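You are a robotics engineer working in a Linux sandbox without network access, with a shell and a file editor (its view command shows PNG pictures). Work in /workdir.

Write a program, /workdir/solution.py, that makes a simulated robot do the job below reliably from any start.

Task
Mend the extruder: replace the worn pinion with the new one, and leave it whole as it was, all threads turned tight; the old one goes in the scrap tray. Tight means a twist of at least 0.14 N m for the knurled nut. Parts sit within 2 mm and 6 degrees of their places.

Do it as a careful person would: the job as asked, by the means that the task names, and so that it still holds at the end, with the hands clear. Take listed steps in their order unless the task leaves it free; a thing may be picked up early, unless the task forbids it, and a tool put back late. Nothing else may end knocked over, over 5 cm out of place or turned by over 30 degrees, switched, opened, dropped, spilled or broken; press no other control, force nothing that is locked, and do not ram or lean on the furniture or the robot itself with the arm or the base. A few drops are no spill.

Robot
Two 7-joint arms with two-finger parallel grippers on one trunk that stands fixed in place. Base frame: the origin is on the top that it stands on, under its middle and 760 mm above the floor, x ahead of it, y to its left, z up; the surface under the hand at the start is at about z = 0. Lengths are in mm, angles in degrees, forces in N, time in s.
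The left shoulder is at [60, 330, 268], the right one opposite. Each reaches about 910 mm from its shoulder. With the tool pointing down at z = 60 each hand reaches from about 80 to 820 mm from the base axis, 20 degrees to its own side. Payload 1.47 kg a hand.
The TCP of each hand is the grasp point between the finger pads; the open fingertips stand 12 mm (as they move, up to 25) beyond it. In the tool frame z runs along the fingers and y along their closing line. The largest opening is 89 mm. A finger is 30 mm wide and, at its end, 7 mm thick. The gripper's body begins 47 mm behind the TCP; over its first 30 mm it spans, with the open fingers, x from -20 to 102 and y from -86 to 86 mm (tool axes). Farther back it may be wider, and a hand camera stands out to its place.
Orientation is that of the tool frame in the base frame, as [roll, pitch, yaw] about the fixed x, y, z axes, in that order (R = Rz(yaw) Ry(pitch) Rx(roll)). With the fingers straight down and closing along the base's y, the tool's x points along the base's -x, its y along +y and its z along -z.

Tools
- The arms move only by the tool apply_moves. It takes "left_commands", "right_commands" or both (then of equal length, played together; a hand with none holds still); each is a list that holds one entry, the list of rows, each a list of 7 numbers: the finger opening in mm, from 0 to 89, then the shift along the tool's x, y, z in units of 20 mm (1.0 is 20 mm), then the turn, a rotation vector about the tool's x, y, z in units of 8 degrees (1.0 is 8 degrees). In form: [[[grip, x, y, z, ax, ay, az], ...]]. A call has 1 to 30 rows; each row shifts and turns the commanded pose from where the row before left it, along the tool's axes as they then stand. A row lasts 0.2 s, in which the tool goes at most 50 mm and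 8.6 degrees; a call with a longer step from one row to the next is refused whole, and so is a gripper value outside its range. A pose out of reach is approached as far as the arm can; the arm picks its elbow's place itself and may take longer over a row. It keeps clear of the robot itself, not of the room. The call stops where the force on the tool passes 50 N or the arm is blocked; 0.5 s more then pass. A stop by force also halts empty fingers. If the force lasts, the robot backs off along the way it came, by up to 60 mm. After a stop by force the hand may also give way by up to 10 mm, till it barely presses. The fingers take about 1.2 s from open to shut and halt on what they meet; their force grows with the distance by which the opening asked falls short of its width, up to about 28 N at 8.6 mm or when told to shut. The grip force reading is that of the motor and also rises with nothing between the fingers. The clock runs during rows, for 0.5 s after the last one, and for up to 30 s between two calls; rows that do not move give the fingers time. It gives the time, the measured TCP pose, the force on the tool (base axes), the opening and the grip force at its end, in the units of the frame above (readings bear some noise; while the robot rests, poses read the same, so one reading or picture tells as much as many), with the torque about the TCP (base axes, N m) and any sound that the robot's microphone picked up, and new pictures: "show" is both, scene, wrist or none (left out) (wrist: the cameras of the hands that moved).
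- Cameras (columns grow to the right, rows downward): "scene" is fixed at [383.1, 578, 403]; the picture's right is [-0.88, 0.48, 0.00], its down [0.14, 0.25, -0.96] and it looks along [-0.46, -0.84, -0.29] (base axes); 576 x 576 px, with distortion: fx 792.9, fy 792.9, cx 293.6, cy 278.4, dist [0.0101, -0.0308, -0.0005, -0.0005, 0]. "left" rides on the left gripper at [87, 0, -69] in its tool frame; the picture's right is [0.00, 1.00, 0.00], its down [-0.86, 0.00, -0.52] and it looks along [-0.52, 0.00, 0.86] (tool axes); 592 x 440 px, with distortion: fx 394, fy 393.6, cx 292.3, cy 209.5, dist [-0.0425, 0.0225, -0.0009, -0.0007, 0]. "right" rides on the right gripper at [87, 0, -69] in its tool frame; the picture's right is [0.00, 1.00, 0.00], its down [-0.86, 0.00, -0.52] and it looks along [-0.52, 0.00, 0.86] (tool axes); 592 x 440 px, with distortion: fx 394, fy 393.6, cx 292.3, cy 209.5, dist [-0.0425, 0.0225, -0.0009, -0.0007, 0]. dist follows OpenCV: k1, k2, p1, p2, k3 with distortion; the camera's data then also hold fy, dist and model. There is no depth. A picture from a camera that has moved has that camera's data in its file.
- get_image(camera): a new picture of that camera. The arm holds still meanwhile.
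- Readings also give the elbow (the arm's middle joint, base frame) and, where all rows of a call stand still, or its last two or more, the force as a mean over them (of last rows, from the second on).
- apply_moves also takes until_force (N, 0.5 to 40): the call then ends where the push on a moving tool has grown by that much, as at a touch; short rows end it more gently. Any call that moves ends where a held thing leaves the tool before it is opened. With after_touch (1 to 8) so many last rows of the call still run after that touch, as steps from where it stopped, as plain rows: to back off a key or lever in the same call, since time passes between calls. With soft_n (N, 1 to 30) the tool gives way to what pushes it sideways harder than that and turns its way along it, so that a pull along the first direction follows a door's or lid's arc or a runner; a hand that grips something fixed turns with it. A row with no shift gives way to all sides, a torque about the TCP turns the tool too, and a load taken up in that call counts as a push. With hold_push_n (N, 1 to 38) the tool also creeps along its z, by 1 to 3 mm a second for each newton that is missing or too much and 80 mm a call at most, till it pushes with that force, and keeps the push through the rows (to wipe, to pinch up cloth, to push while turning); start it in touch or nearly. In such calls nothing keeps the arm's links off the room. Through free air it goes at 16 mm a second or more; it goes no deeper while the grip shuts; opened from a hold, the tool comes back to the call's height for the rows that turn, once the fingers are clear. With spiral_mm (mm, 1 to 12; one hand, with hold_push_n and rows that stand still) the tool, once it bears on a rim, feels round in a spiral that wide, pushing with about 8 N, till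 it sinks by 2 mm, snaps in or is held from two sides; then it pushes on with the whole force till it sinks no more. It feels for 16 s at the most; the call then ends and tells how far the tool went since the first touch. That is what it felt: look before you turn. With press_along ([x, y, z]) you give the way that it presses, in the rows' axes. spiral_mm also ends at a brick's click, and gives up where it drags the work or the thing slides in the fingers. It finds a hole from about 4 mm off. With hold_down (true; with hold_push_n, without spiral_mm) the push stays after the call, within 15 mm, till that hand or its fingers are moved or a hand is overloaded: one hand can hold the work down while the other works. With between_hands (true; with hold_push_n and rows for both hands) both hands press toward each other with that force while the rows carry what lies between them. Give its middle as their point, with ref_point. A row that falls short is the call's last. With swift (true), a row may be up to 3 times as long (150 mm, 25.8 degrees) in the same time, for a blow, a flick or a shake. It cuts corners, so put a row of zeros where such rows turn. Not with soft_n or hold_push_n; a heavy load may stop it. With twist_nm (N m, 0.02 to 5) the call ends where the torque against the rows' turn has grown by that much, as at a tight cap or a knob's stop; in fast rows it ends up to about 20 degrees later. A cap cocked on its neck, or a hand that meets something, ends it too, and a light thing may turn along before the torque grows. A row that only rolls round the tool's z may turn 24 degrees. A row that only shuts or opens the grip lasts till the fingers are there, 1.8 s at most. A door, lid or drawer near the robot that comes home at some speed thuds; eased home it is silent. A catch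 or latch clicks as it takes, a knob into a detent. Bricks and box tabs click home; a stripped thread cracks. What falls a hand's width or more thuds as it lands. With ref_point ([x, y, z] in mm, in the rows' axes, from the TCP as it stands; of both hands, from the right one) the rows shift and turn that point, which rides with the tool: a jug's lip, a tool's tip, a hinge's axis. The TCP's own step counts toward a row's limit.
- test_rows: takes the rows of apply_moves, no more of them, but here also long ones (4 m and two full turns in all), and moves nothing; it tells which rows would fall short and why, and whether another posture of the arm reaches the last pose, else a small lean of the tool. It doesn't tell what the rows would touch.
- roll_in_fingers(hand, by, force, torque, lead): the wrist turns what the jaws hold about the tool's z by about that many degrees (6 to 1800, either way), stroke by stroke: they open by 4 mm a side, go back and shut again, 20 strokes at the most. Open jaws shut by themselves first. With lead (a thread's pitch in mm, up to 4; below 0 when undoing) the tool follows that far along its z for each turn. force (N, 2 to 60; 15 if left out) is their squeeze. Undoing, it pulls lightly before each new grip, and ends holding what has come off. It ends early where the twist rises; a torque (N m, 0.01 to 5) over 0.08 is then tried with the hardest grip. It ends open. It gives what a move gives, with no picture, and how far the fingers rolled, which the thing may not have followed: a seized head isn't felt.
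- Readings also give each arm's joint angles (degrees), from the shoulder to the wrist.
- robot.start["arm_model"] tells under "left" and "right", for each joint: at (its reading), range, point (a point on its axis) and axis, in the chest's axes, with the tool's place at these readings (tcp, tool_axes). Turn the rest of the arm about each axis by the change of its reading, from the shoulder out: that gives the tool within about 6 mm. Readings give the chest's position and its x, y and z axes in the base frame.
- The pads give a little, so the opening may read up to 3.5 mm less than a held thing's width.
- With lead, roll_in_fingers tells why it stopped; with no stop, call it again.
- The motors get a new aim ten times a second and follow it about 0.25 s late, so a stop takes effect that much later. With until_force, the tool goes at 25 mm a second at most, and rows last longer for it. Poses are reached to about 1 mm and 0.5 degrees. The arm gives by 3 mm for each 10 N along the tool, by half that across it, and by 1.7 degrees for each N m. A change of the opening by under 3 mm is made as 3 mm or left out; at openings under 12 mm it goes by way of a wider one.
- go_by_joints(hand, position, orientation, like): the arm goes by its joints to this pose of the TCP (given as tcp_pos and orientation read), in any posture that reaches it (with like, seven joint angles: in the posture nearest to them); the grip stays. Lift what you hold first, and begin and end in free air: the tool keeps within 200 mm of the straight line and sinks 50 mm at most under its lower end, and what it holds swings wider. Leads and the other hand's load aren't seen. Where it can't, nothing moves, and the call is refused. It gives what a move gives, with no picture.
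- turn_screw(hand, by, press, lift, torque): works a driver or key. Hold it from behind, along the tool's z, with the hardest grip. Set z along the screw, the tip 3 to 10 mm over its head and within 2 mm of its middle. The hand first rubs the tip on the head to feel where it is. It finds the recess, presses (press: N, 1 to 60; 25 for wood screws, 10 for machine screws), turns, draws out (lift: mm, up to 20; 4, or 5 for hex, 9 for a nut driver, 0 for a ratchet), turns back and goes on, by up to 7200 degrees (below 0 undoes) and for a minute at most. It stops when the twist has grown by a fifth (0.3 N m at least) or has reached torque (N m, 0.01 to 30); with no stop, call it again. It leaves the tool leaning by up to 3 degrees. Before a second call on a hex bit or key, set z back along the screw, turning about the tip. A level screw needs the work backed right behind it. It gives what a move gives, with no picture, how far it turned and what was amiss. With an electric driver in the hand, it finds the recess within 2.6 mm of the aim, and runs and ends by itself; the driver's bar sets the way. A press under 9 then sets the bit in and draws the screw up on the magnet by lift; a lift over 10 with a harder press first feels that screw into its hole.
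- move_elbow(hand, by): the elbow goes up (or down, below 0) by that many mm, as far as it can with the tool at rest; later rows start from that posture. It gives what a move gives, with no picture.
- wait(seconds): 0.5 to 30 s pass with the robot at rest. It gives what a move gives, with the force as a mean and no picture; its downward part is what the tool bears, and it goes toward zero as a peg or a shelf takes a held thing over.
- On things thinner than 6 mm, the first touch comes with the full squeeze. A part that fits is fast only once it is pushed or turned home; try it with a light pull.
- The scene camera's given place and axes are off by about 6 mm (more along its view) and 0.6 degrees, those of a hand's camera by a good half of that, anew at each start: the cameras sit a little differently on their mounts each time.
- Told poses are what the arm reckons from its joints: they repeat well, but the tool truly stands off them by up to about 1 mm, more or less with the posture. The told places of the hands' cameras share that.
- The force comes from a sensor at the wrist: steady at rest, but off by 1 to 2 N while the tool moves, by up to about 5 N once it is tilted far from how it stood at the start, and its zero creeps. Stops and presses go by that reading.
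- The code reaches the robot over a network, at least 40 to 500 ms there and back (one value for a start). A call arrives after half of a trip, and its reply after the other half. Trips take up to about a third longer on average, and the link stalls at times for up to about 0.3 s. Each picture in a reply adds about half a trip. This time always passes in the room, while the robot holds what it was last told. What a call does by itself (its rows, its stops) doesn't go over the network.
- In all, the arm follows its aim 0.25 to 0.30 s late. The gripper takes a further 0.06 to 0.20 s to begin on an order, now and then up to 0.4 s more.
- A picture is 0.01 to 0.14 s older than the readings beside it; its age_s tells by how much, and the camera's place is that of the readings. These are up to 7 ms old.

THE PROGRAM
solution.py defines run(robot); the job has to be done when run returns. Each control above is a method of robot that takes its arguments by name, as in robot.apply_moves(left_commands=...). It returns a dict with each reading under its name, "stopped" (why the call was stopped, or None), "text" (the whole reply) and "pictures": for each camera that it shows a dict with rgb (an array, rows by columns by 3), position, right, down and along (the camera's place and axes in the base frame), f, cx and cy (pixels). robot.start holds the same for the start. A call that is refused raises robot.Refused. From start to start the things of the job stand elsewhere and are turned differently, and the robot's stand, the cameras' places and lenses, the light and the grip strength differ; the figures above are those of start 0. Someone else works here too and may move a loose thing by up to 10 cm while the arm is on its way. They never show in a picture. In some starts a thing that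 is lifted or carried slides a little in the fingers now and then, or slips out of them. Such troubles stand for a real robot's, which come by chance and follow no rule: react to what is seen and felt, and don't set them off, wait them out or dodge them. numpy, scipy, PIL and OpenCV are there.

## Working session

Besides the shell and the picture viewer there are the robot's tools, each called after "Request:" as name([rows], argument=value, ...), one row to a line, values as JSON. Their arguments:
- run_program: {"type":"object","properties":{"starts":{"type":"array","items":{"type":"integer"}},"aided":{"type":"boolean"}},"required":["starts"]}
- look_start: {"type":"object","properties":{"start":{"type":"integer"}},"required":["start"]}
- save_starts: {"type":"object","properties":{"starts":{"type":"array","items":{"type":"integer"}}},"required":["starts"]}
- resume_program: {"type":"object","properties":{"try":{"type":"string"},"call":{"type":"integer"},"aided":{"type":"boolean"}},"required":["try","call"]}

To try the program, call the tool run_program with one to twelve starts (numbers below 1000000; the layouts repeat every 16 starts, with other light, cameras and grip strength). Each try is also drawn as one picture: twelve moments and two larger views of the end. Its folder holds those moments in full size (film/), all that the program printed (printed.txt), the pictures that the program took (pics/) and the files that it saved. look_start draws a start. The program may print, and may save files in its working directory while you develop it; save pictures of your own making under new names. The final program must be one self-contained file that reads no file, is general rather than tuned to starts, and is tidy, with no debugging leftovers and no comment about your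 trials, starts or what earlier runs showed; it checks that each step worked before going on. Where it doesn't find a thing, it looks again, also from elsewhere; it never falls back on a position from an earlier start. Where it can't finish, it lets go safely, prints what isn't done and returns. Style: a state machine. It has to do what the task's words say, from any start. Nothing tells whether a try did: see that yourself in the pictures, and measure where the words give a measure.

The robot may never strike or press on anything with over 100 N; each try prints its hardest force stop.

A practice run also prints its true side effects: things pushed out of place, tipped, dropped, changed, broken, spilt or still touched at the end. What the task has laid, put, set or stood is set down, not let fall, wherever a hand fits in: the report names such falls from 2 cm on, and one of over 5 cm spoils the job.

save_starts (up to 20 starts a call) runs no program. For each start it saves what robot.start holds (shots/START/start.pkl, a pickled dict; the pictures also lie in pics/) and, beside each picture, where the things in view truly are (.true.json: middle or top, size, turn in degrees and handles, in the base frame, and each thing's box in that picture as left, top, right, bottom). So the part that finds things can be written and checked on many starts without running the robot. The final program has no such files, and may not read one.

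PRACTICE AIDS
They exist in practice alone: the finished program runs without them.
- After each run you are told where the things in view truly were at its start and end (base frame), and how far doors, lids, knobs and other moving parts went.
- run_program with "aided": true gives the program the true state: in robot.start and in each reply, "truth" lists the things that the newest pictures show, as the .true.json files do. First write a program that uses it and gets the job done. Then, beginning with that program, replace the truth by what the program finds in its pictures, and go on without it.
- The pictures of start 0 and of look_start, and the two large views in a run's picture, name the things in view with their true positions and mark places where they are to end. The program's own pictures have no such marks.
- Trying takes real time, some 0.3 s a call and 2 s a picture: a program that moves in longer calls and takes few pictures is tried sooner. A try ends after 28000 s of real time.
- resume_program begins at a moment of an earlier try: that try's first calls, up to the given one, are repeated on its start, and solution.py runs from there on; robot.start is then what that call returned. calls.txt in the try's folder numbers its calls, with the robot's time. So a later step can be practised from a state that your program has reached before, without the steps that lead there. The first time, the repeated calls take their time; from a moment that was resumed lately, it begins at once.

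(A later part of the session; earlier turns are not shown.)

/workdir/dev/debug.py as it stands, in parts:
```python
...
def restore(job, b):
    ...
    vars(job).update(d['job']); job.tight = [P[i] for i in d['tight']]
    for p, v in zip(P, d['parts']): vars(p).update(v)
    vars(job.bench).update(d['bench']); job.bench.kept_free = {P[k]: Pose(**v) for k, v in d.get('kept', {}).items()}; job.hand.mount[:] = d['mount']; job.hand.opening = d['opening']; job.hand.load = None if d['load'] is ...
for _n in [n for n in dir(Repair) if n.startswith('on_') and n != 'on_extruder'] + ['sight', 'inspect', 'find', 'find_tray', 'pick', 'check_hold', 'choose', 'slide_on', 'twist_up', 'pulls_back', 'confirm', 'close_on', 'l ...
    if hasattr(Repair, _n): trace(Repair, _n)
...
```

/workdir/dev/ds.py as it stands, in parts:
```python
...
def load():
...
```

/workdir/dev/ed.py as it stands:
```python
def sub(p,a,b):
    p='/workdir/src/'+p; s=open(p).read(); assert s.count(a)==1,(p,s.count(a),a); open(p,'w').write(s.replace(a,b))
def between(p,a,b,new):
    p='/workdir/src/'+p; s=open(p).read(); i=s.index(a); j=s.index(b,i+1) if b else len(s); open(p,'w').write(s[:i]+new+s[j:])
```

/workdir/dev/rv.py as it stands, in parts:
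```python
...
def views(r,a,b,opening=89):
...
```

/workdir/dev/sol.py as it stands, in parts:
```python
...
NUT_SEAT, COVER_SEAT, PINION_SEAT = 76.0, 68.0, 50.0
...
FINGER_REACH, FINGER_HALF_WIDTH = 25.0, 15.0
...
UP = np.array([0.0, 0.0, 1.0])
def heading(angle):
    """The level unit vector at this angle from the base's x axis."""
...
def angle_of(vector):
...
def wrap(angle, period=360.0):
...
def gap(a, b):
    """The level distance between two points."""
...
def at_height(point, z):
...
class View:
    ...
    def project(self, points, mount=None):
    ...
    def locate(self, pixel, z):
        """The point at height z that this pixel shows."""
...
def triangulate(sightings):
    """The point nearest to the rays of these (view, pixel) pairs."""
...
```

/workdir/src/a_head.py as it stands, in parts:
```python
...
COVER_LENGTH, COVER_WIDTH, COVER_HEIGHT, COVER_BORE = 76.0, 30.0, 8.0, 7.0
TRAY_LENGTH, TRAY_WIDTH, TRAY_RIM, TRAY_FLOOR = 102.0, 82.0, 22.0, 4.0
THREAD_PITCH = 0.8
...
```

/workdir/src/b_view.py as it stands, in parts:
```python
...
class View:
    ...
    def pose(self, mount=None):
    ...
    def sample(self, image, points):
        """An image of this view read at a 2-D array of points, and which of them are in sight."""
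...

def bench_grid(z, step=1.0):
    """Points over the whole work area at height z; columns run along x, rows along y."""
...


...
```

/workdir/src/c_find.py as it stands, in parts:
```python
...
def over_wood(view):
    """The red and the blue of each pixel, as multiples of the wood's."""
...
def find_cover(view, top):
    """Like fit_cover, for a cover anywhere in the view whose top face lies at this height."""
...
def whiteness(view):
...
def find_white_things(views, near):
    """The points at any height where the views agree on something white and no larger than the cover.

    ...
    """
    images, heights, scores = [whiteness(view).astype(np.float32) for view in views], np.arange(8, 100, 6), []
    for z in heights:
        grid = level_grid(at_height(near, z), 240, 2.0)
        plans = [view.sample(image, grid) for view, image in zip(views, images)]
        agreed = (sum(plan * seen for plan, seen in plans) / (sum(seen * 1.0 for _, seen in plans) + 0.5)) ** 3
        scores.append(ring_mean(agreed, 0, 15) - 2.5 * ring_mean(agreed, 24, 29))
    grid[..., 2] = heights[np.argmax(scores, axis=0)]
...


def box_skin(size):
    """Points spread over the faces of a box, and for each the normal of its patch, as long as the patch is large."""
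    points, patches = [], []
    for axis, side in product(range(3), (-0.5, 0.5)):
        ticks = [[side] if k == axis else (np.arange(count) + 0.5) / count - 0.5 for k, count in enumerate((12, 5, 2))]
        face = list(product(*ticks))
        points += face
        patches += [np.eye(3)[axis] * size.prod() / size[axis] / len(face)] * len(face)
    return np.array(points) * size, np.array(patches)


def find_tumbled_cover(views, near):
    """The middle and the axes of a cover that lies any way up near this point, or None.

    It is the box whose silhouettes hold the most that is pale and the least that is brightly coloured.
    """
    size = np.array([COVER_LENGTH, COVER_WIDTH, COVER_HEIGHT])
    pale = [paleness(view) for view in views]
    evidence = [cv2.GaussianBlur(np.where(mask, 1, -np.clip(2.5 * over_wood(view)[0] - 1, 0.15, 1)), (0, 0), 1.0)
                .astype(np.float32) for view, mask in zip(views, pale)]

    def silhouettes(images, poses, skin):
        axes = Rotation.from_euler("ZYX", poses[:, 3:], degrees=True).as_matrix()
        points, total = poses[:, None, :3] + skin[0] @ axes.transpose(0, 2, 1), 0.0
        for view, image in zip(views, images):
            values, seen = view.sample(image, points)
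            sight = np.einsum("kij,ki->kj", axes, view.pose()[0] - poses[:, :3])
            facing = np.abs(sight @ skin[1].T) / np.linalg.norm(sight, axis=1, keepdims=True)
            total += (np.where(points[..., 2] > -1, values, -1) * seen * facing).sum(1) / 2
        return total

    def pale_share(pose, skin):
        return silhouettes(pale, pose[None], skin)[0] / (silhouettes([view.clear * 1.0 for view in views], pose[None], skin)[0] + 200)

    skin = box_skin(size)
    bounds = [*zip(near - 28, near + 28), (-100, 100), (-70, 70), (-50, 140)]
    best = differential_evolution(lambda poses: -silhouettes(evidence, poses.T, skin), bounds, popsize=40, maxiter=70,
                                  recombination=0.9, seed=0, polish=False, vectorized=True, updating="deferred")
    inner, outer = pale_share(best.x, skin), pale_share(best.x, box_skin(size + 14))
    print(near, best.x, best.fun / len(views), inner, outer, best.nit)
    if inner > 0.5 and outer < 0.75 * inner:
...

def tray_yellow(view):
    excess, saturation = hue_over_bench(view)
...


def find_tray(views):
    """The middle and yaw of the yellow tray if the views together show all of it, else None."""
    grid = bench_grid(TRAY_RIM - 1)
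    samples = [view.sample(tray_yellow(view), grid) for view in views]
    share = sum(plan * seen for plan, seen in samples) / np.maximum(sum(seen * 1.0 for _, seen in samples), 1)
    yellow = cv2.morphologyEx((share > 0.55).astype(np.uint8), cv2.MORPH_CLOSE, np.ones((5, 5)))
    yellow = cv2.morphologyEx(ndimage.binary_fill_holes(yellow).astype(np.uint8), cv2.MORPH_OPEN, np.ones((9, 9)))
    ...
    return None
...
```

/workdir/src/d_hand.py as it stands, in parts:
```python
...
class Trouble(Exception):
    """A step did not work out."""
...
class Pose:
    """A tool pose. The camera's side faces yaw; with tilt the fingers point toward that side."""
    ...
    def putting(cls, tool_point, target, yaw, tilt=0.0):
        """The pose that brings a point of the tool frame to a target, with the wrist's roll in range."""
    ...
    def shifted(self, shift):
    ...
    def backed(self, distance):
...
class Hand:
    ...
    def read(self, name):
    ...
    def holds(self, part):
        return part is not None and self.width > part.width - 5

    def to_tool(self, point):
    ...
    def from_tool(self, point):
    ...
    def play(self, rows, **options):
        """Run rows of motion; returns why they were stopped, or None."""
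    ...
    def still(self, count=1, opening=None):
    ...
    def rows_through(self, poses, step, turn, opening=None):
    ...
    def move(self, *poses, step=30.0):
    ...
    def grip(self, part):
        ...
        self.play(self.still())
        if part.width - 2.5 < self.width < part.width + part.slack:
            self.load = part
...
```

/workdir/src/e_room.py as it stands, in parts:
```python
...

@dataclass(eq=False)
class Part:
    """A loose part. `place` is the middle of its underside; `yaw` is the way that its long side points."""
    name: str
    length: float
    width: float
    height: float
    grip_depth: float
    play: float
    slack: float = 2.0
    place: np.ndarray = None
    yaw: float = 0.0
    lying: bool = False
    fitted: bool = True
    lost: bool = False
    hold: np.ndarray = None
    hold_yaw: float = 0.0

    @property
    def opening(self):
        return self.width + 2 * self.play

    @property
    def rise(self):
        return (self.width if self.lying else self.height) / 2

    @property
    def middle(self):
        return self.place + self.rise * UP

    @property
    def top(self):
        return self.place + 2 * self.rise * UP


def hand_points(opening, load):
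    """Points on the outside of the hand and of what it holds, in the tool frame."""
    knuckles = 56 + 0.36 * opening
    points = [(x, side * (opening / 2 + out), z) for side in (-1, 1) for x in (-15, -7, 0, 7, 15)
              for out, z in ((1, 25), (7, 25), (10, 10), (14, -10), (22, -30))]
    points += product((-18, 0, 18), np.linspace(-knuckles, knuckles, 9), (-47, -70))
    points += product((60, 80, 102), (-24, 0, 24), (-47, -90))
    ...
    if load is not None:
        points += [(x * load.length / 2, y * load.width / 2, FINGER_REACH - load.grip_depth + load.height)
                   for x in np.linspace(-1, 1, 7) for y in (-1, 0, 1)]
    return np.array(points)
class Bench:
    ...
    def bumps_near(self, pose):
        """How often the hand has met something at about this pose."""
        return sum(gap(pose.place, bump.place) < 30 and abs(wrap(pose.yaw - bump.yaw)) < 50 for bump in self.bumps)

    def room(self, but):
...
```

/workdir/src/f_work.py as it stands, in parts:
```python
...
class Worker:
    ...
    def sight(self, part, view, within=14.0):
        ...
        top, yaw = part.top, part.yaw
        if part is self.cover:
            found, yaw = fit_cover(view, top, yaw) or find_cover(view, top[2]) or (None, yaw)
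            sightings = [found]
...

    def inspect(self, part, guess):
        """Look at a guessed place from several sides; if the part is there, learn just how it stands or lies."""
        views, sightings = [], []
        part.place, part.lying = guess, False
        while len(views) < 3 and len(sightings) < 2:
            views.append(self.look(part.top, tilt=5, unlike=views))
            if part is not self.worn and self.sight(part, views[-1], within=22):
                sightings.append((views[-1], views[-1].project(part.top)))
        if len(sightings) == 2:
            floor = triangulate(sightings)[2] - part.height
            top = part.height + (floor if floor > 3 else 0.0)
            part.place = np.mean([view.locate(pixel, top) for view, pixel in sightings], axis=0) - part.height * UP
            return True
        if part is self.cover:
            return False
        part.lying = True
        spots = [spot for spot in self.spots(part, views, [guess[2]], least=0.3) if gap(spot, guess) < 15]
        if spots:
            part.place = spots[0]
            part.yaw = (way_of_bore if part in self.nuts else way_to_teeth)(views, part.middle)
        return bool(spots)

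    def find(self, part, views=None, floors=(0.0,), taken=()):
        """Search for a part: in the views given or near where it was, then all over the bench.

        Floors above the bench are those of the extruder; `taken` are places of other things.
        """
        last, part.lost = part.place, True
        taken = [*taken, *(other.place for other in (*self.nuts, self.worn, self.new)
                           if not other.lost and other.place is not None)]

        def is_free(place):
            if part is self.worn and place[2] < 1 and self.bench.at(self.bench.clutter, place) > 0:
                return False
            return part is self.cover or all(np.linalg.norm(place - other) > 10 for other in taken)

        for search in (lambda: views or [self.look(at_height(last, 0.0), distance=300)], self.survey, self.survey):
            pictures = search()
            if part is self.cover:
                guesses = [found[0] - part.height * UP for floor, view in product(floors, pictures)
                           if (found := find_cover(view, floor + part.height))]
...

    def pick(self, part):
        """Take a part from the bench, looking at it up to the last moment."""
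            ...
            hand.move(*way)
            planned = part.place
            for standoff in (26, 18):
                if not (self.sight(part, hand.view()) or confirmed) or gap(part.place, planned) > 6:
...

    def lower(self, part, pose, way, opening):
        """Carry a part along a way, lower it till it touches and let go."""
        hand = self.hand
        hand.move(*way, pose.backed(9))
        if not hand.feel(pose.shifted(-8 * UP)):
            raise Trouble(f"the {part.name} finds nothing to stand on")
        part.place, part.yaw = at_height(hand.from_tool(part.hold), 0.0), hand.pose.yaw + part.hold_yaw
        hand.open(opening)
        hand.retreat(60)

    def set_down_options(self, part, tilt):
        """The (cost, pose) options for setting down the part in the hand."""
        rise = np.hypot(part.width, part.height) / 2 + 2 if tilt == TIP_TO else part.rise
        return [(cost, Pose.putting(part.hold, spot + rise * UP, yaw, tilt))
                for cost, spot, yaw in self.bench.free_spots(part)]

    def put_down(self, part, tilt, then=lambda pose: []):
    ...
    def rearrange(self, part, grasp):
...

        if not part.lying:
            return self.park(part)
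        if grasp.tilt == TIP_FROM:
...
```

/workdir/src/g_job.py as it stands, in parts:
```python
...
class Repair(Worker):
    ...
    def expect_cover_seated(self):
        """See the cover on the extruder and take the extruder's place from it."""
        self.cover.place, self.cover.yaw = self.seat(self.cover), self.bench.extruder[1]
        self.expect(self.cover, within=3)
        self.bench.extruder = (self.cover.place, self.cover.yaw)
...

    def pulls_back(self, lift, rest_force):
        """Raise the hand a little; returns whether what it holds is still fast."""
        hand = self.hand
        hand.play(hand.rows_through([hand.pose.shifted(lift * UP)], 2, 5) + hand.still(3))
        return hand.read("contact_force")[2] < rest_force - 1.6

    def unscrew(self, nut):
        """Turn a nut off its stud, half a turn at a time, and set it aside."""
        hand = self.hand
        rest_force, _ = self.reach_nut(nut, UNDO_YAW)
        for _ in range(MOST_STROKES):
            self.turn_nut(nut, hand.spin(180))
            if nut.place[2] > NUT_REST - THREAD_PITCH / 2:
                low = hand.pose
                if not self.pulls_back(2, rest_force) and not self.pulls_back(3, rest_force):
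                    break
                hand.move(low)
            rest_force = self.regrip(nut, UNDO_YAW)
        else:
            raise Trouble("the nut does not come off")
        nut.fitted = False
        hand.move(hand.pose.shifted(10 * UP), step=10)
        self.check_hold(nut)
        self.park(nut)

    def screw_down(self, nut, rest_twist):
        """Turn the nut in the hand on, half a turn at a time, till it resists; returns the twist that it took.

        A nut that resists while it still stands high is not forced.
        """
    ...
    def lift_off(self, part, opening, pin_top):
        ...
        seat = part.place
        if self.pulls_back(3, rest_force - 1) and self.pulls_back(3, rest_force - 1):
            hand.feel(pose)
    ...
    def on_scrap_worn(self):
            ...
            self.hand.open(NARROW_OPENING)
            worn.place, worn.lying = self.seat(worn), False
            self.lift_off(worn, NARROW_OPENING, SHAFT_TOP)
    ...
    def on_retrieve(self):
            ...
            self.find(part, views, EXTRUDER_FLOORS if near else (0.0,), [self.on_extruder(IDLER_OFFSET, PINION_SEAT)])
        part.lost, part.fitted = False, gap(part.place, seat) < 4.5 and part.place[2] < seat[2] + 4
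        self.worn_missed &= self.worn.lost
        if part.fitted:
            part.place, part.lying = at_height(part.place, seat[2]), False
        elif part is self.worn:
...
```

```bash
cd /workdir && python3 - <<'E'
import sys; sys.path.insert(0,'dev')
from ed import *
between('c_find.py','def box_skin','def tray_yellow','''def box_skin(size):
    """Points spread over the faces of a box, and for each the normal of its patch, as long as the patch is large."""
    points, patches = [], []
    for axis, side in product(range(3), (-0.5, 0.5)):
        ticks = [[side] if k == axis else (np.arange(count) + 0.5) / count - 0.5 for k, count in enumerate((14, 8, 4))]
        face = list(product(*ticks))
        points += face
        patches += [np.eye(3)[axis] * size.prod() / size[axis] / len(face)] * len(face)
    return np.array(points) * size, np.array(patches)


def find_tumbled_cover(views, near):
    """The middle and the axes of a cover that lies any way up near this point, or None.

    It is the box whose silhouettes hold the most white and the least bright colour; shaded faces may be dark.
    """
    whites, (skin, patches) = [whiteness(view) for view in views], box_skin(COVER_SIZE)
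    evidence = [cv2.GaussianBlur(2 * white - np.clip(2.5 * over_wood(view)[0] - 1, 0.15, 1), (0, 0), 1.5)
                for view, white in zip(views, whites)]

    def misfits(unknowns):
        middles, axes = unknowns[:3].T, Rotation.from_euler("ZYX", unknowns[3:].T, degrees=True).as_matrix()
        points, total = middles[:, None] + skin @ axes.transpose(0, 2, 1), 0.0
        for view, image in zip(views, evidence):
            values, seen = view.sample(image, points)
            sight = np.einsum("kij,ki->kj", axes, view.pose()[0] - middles)
            facing = np.abs(sight @ patches.T) / np.linalg.norm(sight, axis=1, keepdims=True)
            total -= (np.where(points[..., 2] > -1, values * seen, -1) * facing).sum(1)
        return total

    best = differential_evolution(misfits, [*zip(near - 28, near + 28), (-100, 100), (-70, 70), (-50, 140)], popsize=40,
                                  maxiter=80, tol=0.003, recombination=0.9, seed=0, polish=False, vectorized=True,
                                  updating="deferred").x
    middle, axes = best[:3], Rotation.from_euler("ZYX", best[3:], degrees=True).as_matrix()
    upper = max((1, 2), key=lambda axis: abs(axes[2, axis]))
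    face = middle + axes[:, upper] * np.copysign(COVER_SIZE[upper] / 2, axes[2, upper])
    shares = [mean_share(views, whites, face + np.outer(run, axes[:, 0])[None]).mean()
              for run in (np.r_[-35:-8], np.r_[8:35], np.r_[-50:-43, 43:50])]
    print(near, best, np.round(np.array(shares)*100))
    return (middle, axes) if min(shares[:2]) > 0.55 > shares[2] + 0.15 else None


''')
sub('c_find.py','''        plans = [view.sample(image, grid) for view, image in zip(views, images)]
        agreed = (sum(plan * seen for plan, seen in plans) / (sum(seen * 1.0 for _, seen in plans) + 0.5)) ** 3
''','''        agreed = mean_share(views, images, grid, doubt=0.5) ** 3
''')
sub('c_find.py','[whiteness(view).astype(np.float32) for view in views], np.arange(8','[whiteness(view) for view in views], np.arange(8')
sub('c_find.py','''    samples = [view.sample(tray_yellow(view), grid) for view in views]
    share = sum(plan * seen for plan, seen in samples) / np.maximum(sum(seen * 1.0 for _, seen in samples), 1)
''','''    share = mean_share(views, [tray_yellow(view) for view in views], grid)
''')
sub('b_view.py','def bench_grid','''def mean_share(views, images, points, doubt=1e-3):
    """The mean of one image per view at a 2-D array of points; doubt counts as so many blank views."""
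    samples = [view.sample(image, points) for view, image in zip(views, images)]
    return sum(values * seen for values, seen in samples) / (sum(seen * 1.0 for _, seen in samples) + doubt)


def bench_grid''')
sub('a_head.py','TRAY_LENGTH, TRAY_WIDTH,','COVER_SIZE = np.array([COVER_LENGTH, COVER_WIDTH, COVER_HEIGHT])\nTRAY_LENGTH, TRAY_WIDTH,')
E
python3 dev/mk.py && python3 /tmp/t.py
```

```text
025_start143 (172, 18, 15)
  cands [172.  18.  26.] [94. 54.  8.] [  24. -174.   98.] [146. 122.  98.] [248. 164.   8.] [296.  88.  14.] 0.6
[172.  18.  26.] [170.3  17.9  17.8  22.7  -2.1  91.6] [100. 100.   0.]
  -> [170.3  17.9  17.8] 0.9
[94. 54.  8.] [ 84.6  35.3  30.6  43.4  33.2 119.9] [17. 53. 23.]
  -> None 1.3
  cands [172.  16.  26.] [36. 20.  8.] [-28. -62.  98.] [-10.  40.  98.] [254.  78.  56.] [96. 56.  8.] 0.8
[172.  16.  26.] [170.5  16.9  19.5  22.4  -0.6  92.3] [ 93. 100.   0.]
  -> [170.5  16.9  19.5] 1.3
[36. 20.  8.] [ 26.9  31.9  32.3 -81.7  55.8   0.8] [43. 72. 70.]
  -> None 1.9
  cands [172.  16.  26.] [-10.  40.  98.] [96. 56.  8.] [36. 12.  8.] [252.  80.  56.] [-28. -62.  98.] 1.2
[172.  16.  26.] [170.4  17.5  19.3  22.9  -0.9  92.3] [ 97. 100.   0.]
  -> [170.4  17.5  19.3] 2.0
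[-10.  40.  98.] [-37.7  35.7  87.6  -4.2  64.2 -12.9] [14. 70.  0.]
  -> None 3.7
025_start147 (156, -43, 65)
  cands [154. -50.  74.] [  84. -206.   92.] [  92. -256.   50.] [198. -26.   8.] [ 156. -210.   98.] [  -0. -166.   98.] 0.6
[154. -50.  74.] [155.7 -41.9  66.4 -65.4  -0.3  90.9] [98. 85.  0.]
  -> [155.7 -41.9  66.4] 1.1
[  84. -206.   92.] [  81.9 -234.    72.6  -49.4   22.3  102.2] [  0. 100.  25.]
  -> None 1.7
  cands [154. -50.  68.] [-56. -64.  98.] [  82. -276.   44.] [134. -96.   8.] [104.  88.   8.] 1.0
[154. -50.  68.] [154.8 -42.2  65.6 -64.7   1.1  90.5] [ 89. 100.   0.]
  -> [154.8 -42.2  65.6] 1.9
[-56. -64.  98.] [-67.1 -47.7  70.2  44.4  21.1  21.4] [85. 66. 42.]
  -> None 2.1
  cands [154. -50.  68.] [  92. -276.   56.] [-52. -58.  98.] [56.  2. 32.] [138.  -2.  80.] 1.6
[154. -50.  68.] [155.5 -41.9  66.3 -65.    0.4  90.3] [92. 95.  0.]
  -> [155.5 -41.9  66.3] 2.6
[  92. -276.   56.] [  88.3 -284.8   28.1  -36.9    9.4  121.4] [100. 100.  67.]
  -> None 3.2
```

```bash
cd /workdir && python3 - <<'E'
import sys; sys.path.insert(0,'dev')
from ed import *
sub('c_find.py','    print(near, best, np.round(np.array(shares)*100))\n','')
between('e_room.py','@dataclass(eq=False)','def hand_points','''class Part:
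    """A loose part. `place` is the middle of its underside; `yaw` is the way that its long side points.

    `breadth` and `rise` are its width and half its height as it now stands or lies; `slope` is that of its length.
    """

    def __init__(self, name, length, width, height, grip_depth, play):
        self.name, self.length, self.width, self.height = name, length, width, height
        self.grip_depth, self.play = grip_depth, play
        self.fitted, self.lost = True, False
        self.yaw, self.hold, self.hold_yaw = 0.0, None, 0.0
        self.stand(None)

    def stand(self, place):
        self.place, self.lying = place, False
        self.breadth, self.rise, self.slope = self.width, self.height / 2, 0.0

    def tumble(self, middle, axes):
        """Take the part to be a box that lies with these axes."""
        size = (self.length, self.width, self.height)
        self.lying, self.yaw, self.slope = True, angle_of(axes[:, 0]), axes[2, 0] / np.hypot(*axes[:2, 0])
        self.breadth, self.rise = np.abs(heading(self.yaw + 90) @ axes) @ size, np.abs(axes[2]) @ size / 2
        self.place = middle - self.rise * UP

    @property
    def opening(self):
        return self.breadth + 2 * self.play

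    @property
    def widths(self):
        """The least and the most that the fingers may read when they grip the part."""
        sizes = (self.width, self.height) if self.lying else (self.width,)
        return min(sizes) - 2.5, max(sizes) + 2

    @property
    def middle(self):
        return self.place + self.rise * UP

    @property
    def top(self):
        return self.place + 2 * self.rise * UP


''')
sub('e_room.py','''        points += [(x * load.length / 2, y * load.width / 2, FINGER_REACH - load.grip_depth + load.height)
''','''        points += [(load.hold[0] + x * load.length / 2, y * load.width / 2, load.hold[2] + load.rise)
''')
sub('e_room.py','''        """How often the hand has met something at about this pose."""
        return sum(gap(pose.place, bump.place) < 30 and abs(wrap(pose.yaw - bump.yaw)) < 50 for bump in self.bumps)
''','''        """How often the hand has met something at about this pose; nearer bumps count for more."""
        return sum(max(0, 1.5 - gap(pose.place, bump.place) / 27) for bump in self.bumps
                   if abs(wrap(pose.yaw - bump.yaw)) < 50)
''')
sub('d_hand.py','self.width > part.width - 5','self.width > part.widths[0] - 2.5')
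sub('d_hand.py','if part.width - 2.5 < self.width < part.width + part.slack:','if part.widths[0] < self.width < part.widths[1]:')

sub('f_work.py','''        if part is self.cover:
            found, yaw = fit_cover''','''        if part is self.cover and part.lying:
            sightings = []
        elif part is self.cover:
            found, yaw = fit_cover''')
between('f_work.py','    def inspect(','    def find_tray','''    def inspect(self, part, guess):
        """Look at a guessed place from several sides; if the part is there, learn just how it stands or lies."""
        views, sightings = [], []
        part.stand(guess)
        while len(views) < 3 and len(sightings) < 2:
            views.append(self.look(part.top, tilt=5, unlike=views))
            if part is not self.worn and self.sight(part, views[-1], within=22):
                sightings.append((views[-1], views[-1].project(part.top)))
        if len(sightings) == 2:
            floor = triangulate(sightings)[2] - part.height
            top = part.height + (floor if floor > 3 else 0.0)
            part.place = np.mean([view.locate(pixel, top) for view, pixel in sightings], axis=0) - part.height * UP
            if part is not self.cover or floor < 3 or abs(floor - COVER_SEAT) < 3:
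                return True
        if part is self.cover:
            found = find_tumbled_cover(views, part.top)
            if found:
                part.tumble(*found)
            return bool(found)
        part.lying, part.rise = True, part.width / 2
        spots = [spot for spot in self.spots(part, views, [guess[2]], least=0.3) if gap(spot, guess) < 15]
        if spots:
            part.place = spots[0]
            part.yaw = (way_of_bore if part in self.nuts else way_to_teeth)(views, part.middle)
        return bool(spots)

    def guesses(self, part, views, floors, last):
        """The places where the views hint at a part, likeliest first. Floors above the bench are the extruder's."""
        if part is self.cover:
            places = [found[0] - part.height * UP for floor, view in product(floors, views)
                      if (found := find_cover(view, floor + part.height))]
        else:
            places = self.spots(part, views, floors)
        places = [place for place in places if place[2] < 1 or gap(place, self.bench.extruder[0]) < 55]
        places.sort(key=lambda place: self.bench.at(self.bench.clutter, place) > place[2] + 50)
        if part is self.cover:
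            return places[:1] + [point - part.height * UP for point in find_white_things(views, last)]
        return places

    def find(self, part, views=None, floors=(0.0,), taken=()):
        """Search for a part: in the views given or near where it was, then all over the bench.

        `taken` are places of other things.
        """
        last, part.lost = part.place, True
        taken = [*taken, *(other.place for other in (*self.nuts, self.worn, self.new)
                           if not other.lost and other.place is not None)]

        def is_free(place):
            if part is self.worn and place[2] < 1 and self.bench.at(self.bench.clutter, place) > 0:
                return False
            return part is self.cover or all(np.linalg.norm(place - other) > 10 for other in taken)

        for search in (lambda: views or [self.look(at_height(last, 0.0), distance=300)], self.survey, self.survey):
            for guess in list(filter(is_free, self.guesses(part, search(), floors, last)))[:2]:
                if self.inspect(part, guess) and is_free(part.place):
                    part.lost = False
                    return
        part.place = last
        raise Trouble(f"the {part.name} is not to be found")

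''')
sub('f_work.py','''        if part is self.cover:
            ways = [(abs(tilt) * 3''','''        if part is self.cover and part.lying:
            along, fingertips = heading(part.yaw) + part.slope * UP, np.array([0, 0, FINGER_REACH - 4])
            return [(abs(run) + 2 * tilt, Pose.putting(fingertips, part.middle + run * along, part.yaw + turn, tilt))
                    for run, turn, tilt in product(range(-24, 25, 12), (0, 180), (0, 15, 30))]
        if part is self.cover:
            ways = [(abs(tilt) * 3''')
sub('f_work.py','''    def pick(self, part):''','''    def pulls_back(self, lift, rest_force):
        """Raise the hand a little; returns whether what it holds is still fast."""
        hand = self.hand
        hand.play(hand.rows_through([hand.pose.shifted(lift * UP)], 2, 5) + hand.still(3))
        return hand.read("contact_force")[2] < rest_force - 1.6

    def sticks(self, rest_force):
        return self.pulls_back(3, rest_force - 1) and self.pulls_back(3, rest_force - 1)

    def close_on_tumbled(self, cover, pose):
        """Feel in as deep as the fingers get and grip the cover; if it does not come along, let go and back out.

        Held on edge, its middle is taken to be where it will lie once it has been toppled.
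        """
        hand, rest_force = self.hand, self.hand.read("contact_force")[2]
        if hand.feel(pose, step=2.0):
            hand.move(hand.pose.backed(1.5))
        if hand.grip(cover):
            cover.hold, cover.hold_yaw = hand.to_tool(cover.middle), cover.yaw - hand.pose.yaw
            cover.hold[1] = (cover.width + cover.height) / 2 if hand.width < cover.width / 2 else 0.0
            if not self.sticks(rest_force):
                cover.breadth = cover.width
                return True
        self.bench.bumps.append(pose)
        hand.open(cover.opening)
        hand.retreat(40)
        return False

    def pick(self, part):''')
sub('f_work.py','''            planned = part.place
''','''            if part is self.cover and part.lying:
                if self.close_on_tumbled(part, grasp):
                    return grasp
                self.find(part)
                continue
            planned = part.place
''')
between('f_work.py','    def lower(','    def set_down_options','''    def lower(self, part, pose, way, opening):
        """Carry a part along a way, lower it till it touches and let go. A cover on edge is nudged flat."""
        hand, doubt = self.hand, 16 if part is self.cover and part.lying else 0
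        hand.move(*way, pose.backed(9 + doubt))
        if not hand.feel(pose.shifted(-(8 + doubt) * UP)):
            raise Trouble(f"the {part.name} finds nothing to stand on")
        part.place, part.yaw = at_height(hand.from_tool(part.hold), 0.0), hand.pose.yaw + part.hold_yaw
        on_edge = part is self.cover and hand.width < part.width / 2
        hand.open(opening)
        if on_edge:
            lowest = hand.pose.place[2] + (hand_points(opening, None) @ hand.axes[2]).min()
            hand.move(hand.pose.shifted((part.width - 6 - lowest) * UP), step=8)
            hand.feel(hand.pose.shifted((opening / 2 + 10) * hand.axes[:, 1]), force=5, step=4)
        hand.retreat(60)

''')
sub('f_work.py','''        if not part.lying:
            return self.park(part)''','''        if not part.lying or part is self.cover:
            return self.park(part)''')
between('g_job.py','    def pulls_back','    def unscrew','')
sub('g_job.py','if self.pulls_back(3, rest_force - 1) and self.pulls_back(3, rest_force - 1):','if self.sticks(rest_force):')
sub('g_job.py','worn.place, worn.lying = self.seat(worn), False','worn.stand(self.seat(worn))')
sub('g_job.py','part.place, part.lying = at_height(part.place, seat[2]), False','part.stand(at_height(part.place, seat[2]))')
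sub('g_job.py','''        part.lost, part.fitted = False, gap(part.place, seat) < 4.5 and part.place[2] < seat[2] + 4
''','''        askew = part is self.cover and part.lying
        part.lost, part.fitted = False, gap(part.place, seat) < 4.5 and part.place[2] < seat[2] + 4 and not askew
''')
sub('g_job.py','''        self.cover.place, self.cover.yaw = self.seat(self.cover), self.bench.extruder[1]
''','''        self.cover.stand(self.seat(self.cover))
        self.cover.yaw = self.bench.extruder[1]
''')
E
sed -i "s/    for p, v in zip(P, d\['parts'\]): vars(p).update(v)/    for p, v in zip(P, d['parts']):\n        vars(p).update(v)\n        if 'rise' not in v and p.lying: p.rise = p.width \/ 2/; s/'close_on', 'lower'\]/'close_on', 'close_on_tumbled', 'lower', 'guesses']/" dev/debug.py
grep -n "rise\|tumbled" dev/debug.py; ls dev; python3 dev/mk.py --state runs/025_start143/state_245.b64
```

```text
58:        if 'rise' not in v and p.lying: p.rise = p.width / 2
60:for _n in [n for n in dir(Repair) if n.startswith('on_') and n != 'on_extruder'] + ['sight', 'inspect', 'find', 'find_tray', 'pick', 'check_hold', 'choose', 'slide_on', 'twist_up', 'pulls_back', 'confirm', 'close_on', 'close_on_tumbled', 'lower', 'guesses']:
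build.sh
camu.py
debug.py
ds.py
e1.py
e10.py
e11.py
e2.py
e3.py
e4.py
e5.py
e6.py
e7.py
e8.py
e9.py
ed.py
lg.sh
lib0.py
mk.py
mont.py
mounts.pkl
picn.py
rv.py
sol.py
t_cal.py
t_cov.py
t_hold.py
t_map.py
t_nut.py
t_park.py
t_worn.py
```

Request:
resume_program(try="runs/025_start143", call=245, aided=true)

```text
start 143: the program ran to its end; ended at 904 s after 252 calls; force stops 0; side effects: none; picture: runs/027_start143/film.png
truly, at the start (base frame, mm): pinion middle [164.0, 31.0, 9.0], turned 107.0 degrees; extruder cover middle [132.0, -73.0, 72.0], turned -90.0 degrees; knurled nut middle [132.0, -43.0, 83.0], turned -90.0 degrees; knurled nut middle [132.0, -103.0, 83.0], turned -90.0 degrees; scrap top [28.0, -188.0, 4.0], turned -102.0 degrees; small monitor power switch middle [565.0, 95.0, 109.0], turned to -12.0 degrees (shut -12.0, open 12.0); charger front sprung contact middle [485.0, -113.0, 32.0], slid to -0.0 (shut 0.0, open 7.0); drill charging dock middle [485.0, -5.0, 12.0], turned -90.0 degrees; bench power supply power switch middle [398.0, -350.0, 64.0], turned to -12.0 degrees (shut -12.0, open 12.0); charger rear sprung contact middle [525.0, -113.0, 32.0], slid to -0.0 (shut 0.0, open 7.0); reflow hot plate start button middle [411.0, -508.0, 23.0], slid to -0.0 (shut 0.0, open 3.0); blinker board middle [300.0, -480.0, 4.0], turned -102.0 degrees; reflow hot plate power switch middle [410.0, -542.0, 22.0], turned to -12.0 degrees (shut -12.0, open 12.0); wire reel middle [370.0, -580.0, 14.0], turned -90.0 degrees; sensor board middle [235.0, -460.0, 4.0], turned -85.0 degrees; cell charger test button middle [440.0, -175.0, 38.0], slid to -0.0 (shut 0.0, open 3.0)
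truly, at the end (base frame, mm): extruder cover middle [132.0, -73.0, 72.0], turned -91.0 degrees; knurled nut middle [132.0, -43.0, 83.0], turned 66.0 degrees; knurled nut middle [131.0, -103.0, 83.0], turned 63.0 degrees; worn pinion middle [28.0, -188.0, 13.0], turned -33.0 degrees; scrap top [28.0, -188.0, 4.0], turned -102.0 degrees; extruder body middle [132.0, -73.0, 45.0], turned -91.0 degrees; solder reel middle [262.0, 90.0, 36.0], turned -90.0 degrees; driver board middle [255.0, -10.0, 4.0], turned -82.0 degrees; soldering station power switch middle [310.0, 146.0, 59.0], turned to -12.0 degrees (shut -12.0, open 12.0); lithium cell middle [248.0, -131.0, 9.0], turned -85.0 degrees; plywood tag middle [345.0, -20.0, 3.0], turned -96.0 degrees; lithium cell middle [311.0, -141.0, 9.0], turned -85.0 degrees; test cradle clamp middle [300.0, -243.0, 87.0], turned to 105.0 degrees (shut 0.0, open 105.0); soldering station heat dial middle [306.0, 184.0, 28.0], turned to 0.0 degrees (shut 0.0, open 180.0); flux brush middle [215.0, -210.0, 10.0], turned -90.0 degrees; heat gun middle [325.0, -785.0, 97.0], turned -90.0 degrees
truly, parts that move: small monitor power switch turns from -12 (shut) to 12 (open) degrees: -12 at the start, -12 to -12 on the way, -12 at the end; charger front sprung contact slides from 0 (shut) to 7 (open) mm: -0 at the start, -0 to -0 on the way, -0 at the end; bench power supply power switch turns from -12 (shut) to 12 (open) degrees: -12 at the start, -12 to -12 on the way, -12 at the end; charger rear sprung contact slides from 0 (shut) to 7 (open) mm: -0 at the start, -0 to -0 on the way, -0 at the end; reflow hot plate start button slides from 0 (shut) to 3 (open) mm: -0 at the start, -0 to -0 on the way, -0 at the end; reflow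 hot plate power switch turns from -12 (shut) to 12 (open) degrees: -12 at the start, -12 to -12 on the way, -12 at the end; cell charger test button slides from 0 (shut) to 3 (open) mm: -0 at the start, -0 to -0 on the way, -0 at the end; soldering station power switch turns from -12 (shut) to 12 (open) degrees: -12 at the start, -12 to -12 on the way, -12 at the end
A nut is tight at 0.22 N m.
A nut is tight at 0.22 N m.
The extruder is mended, and the worn pinion is in the scrap tray.
```

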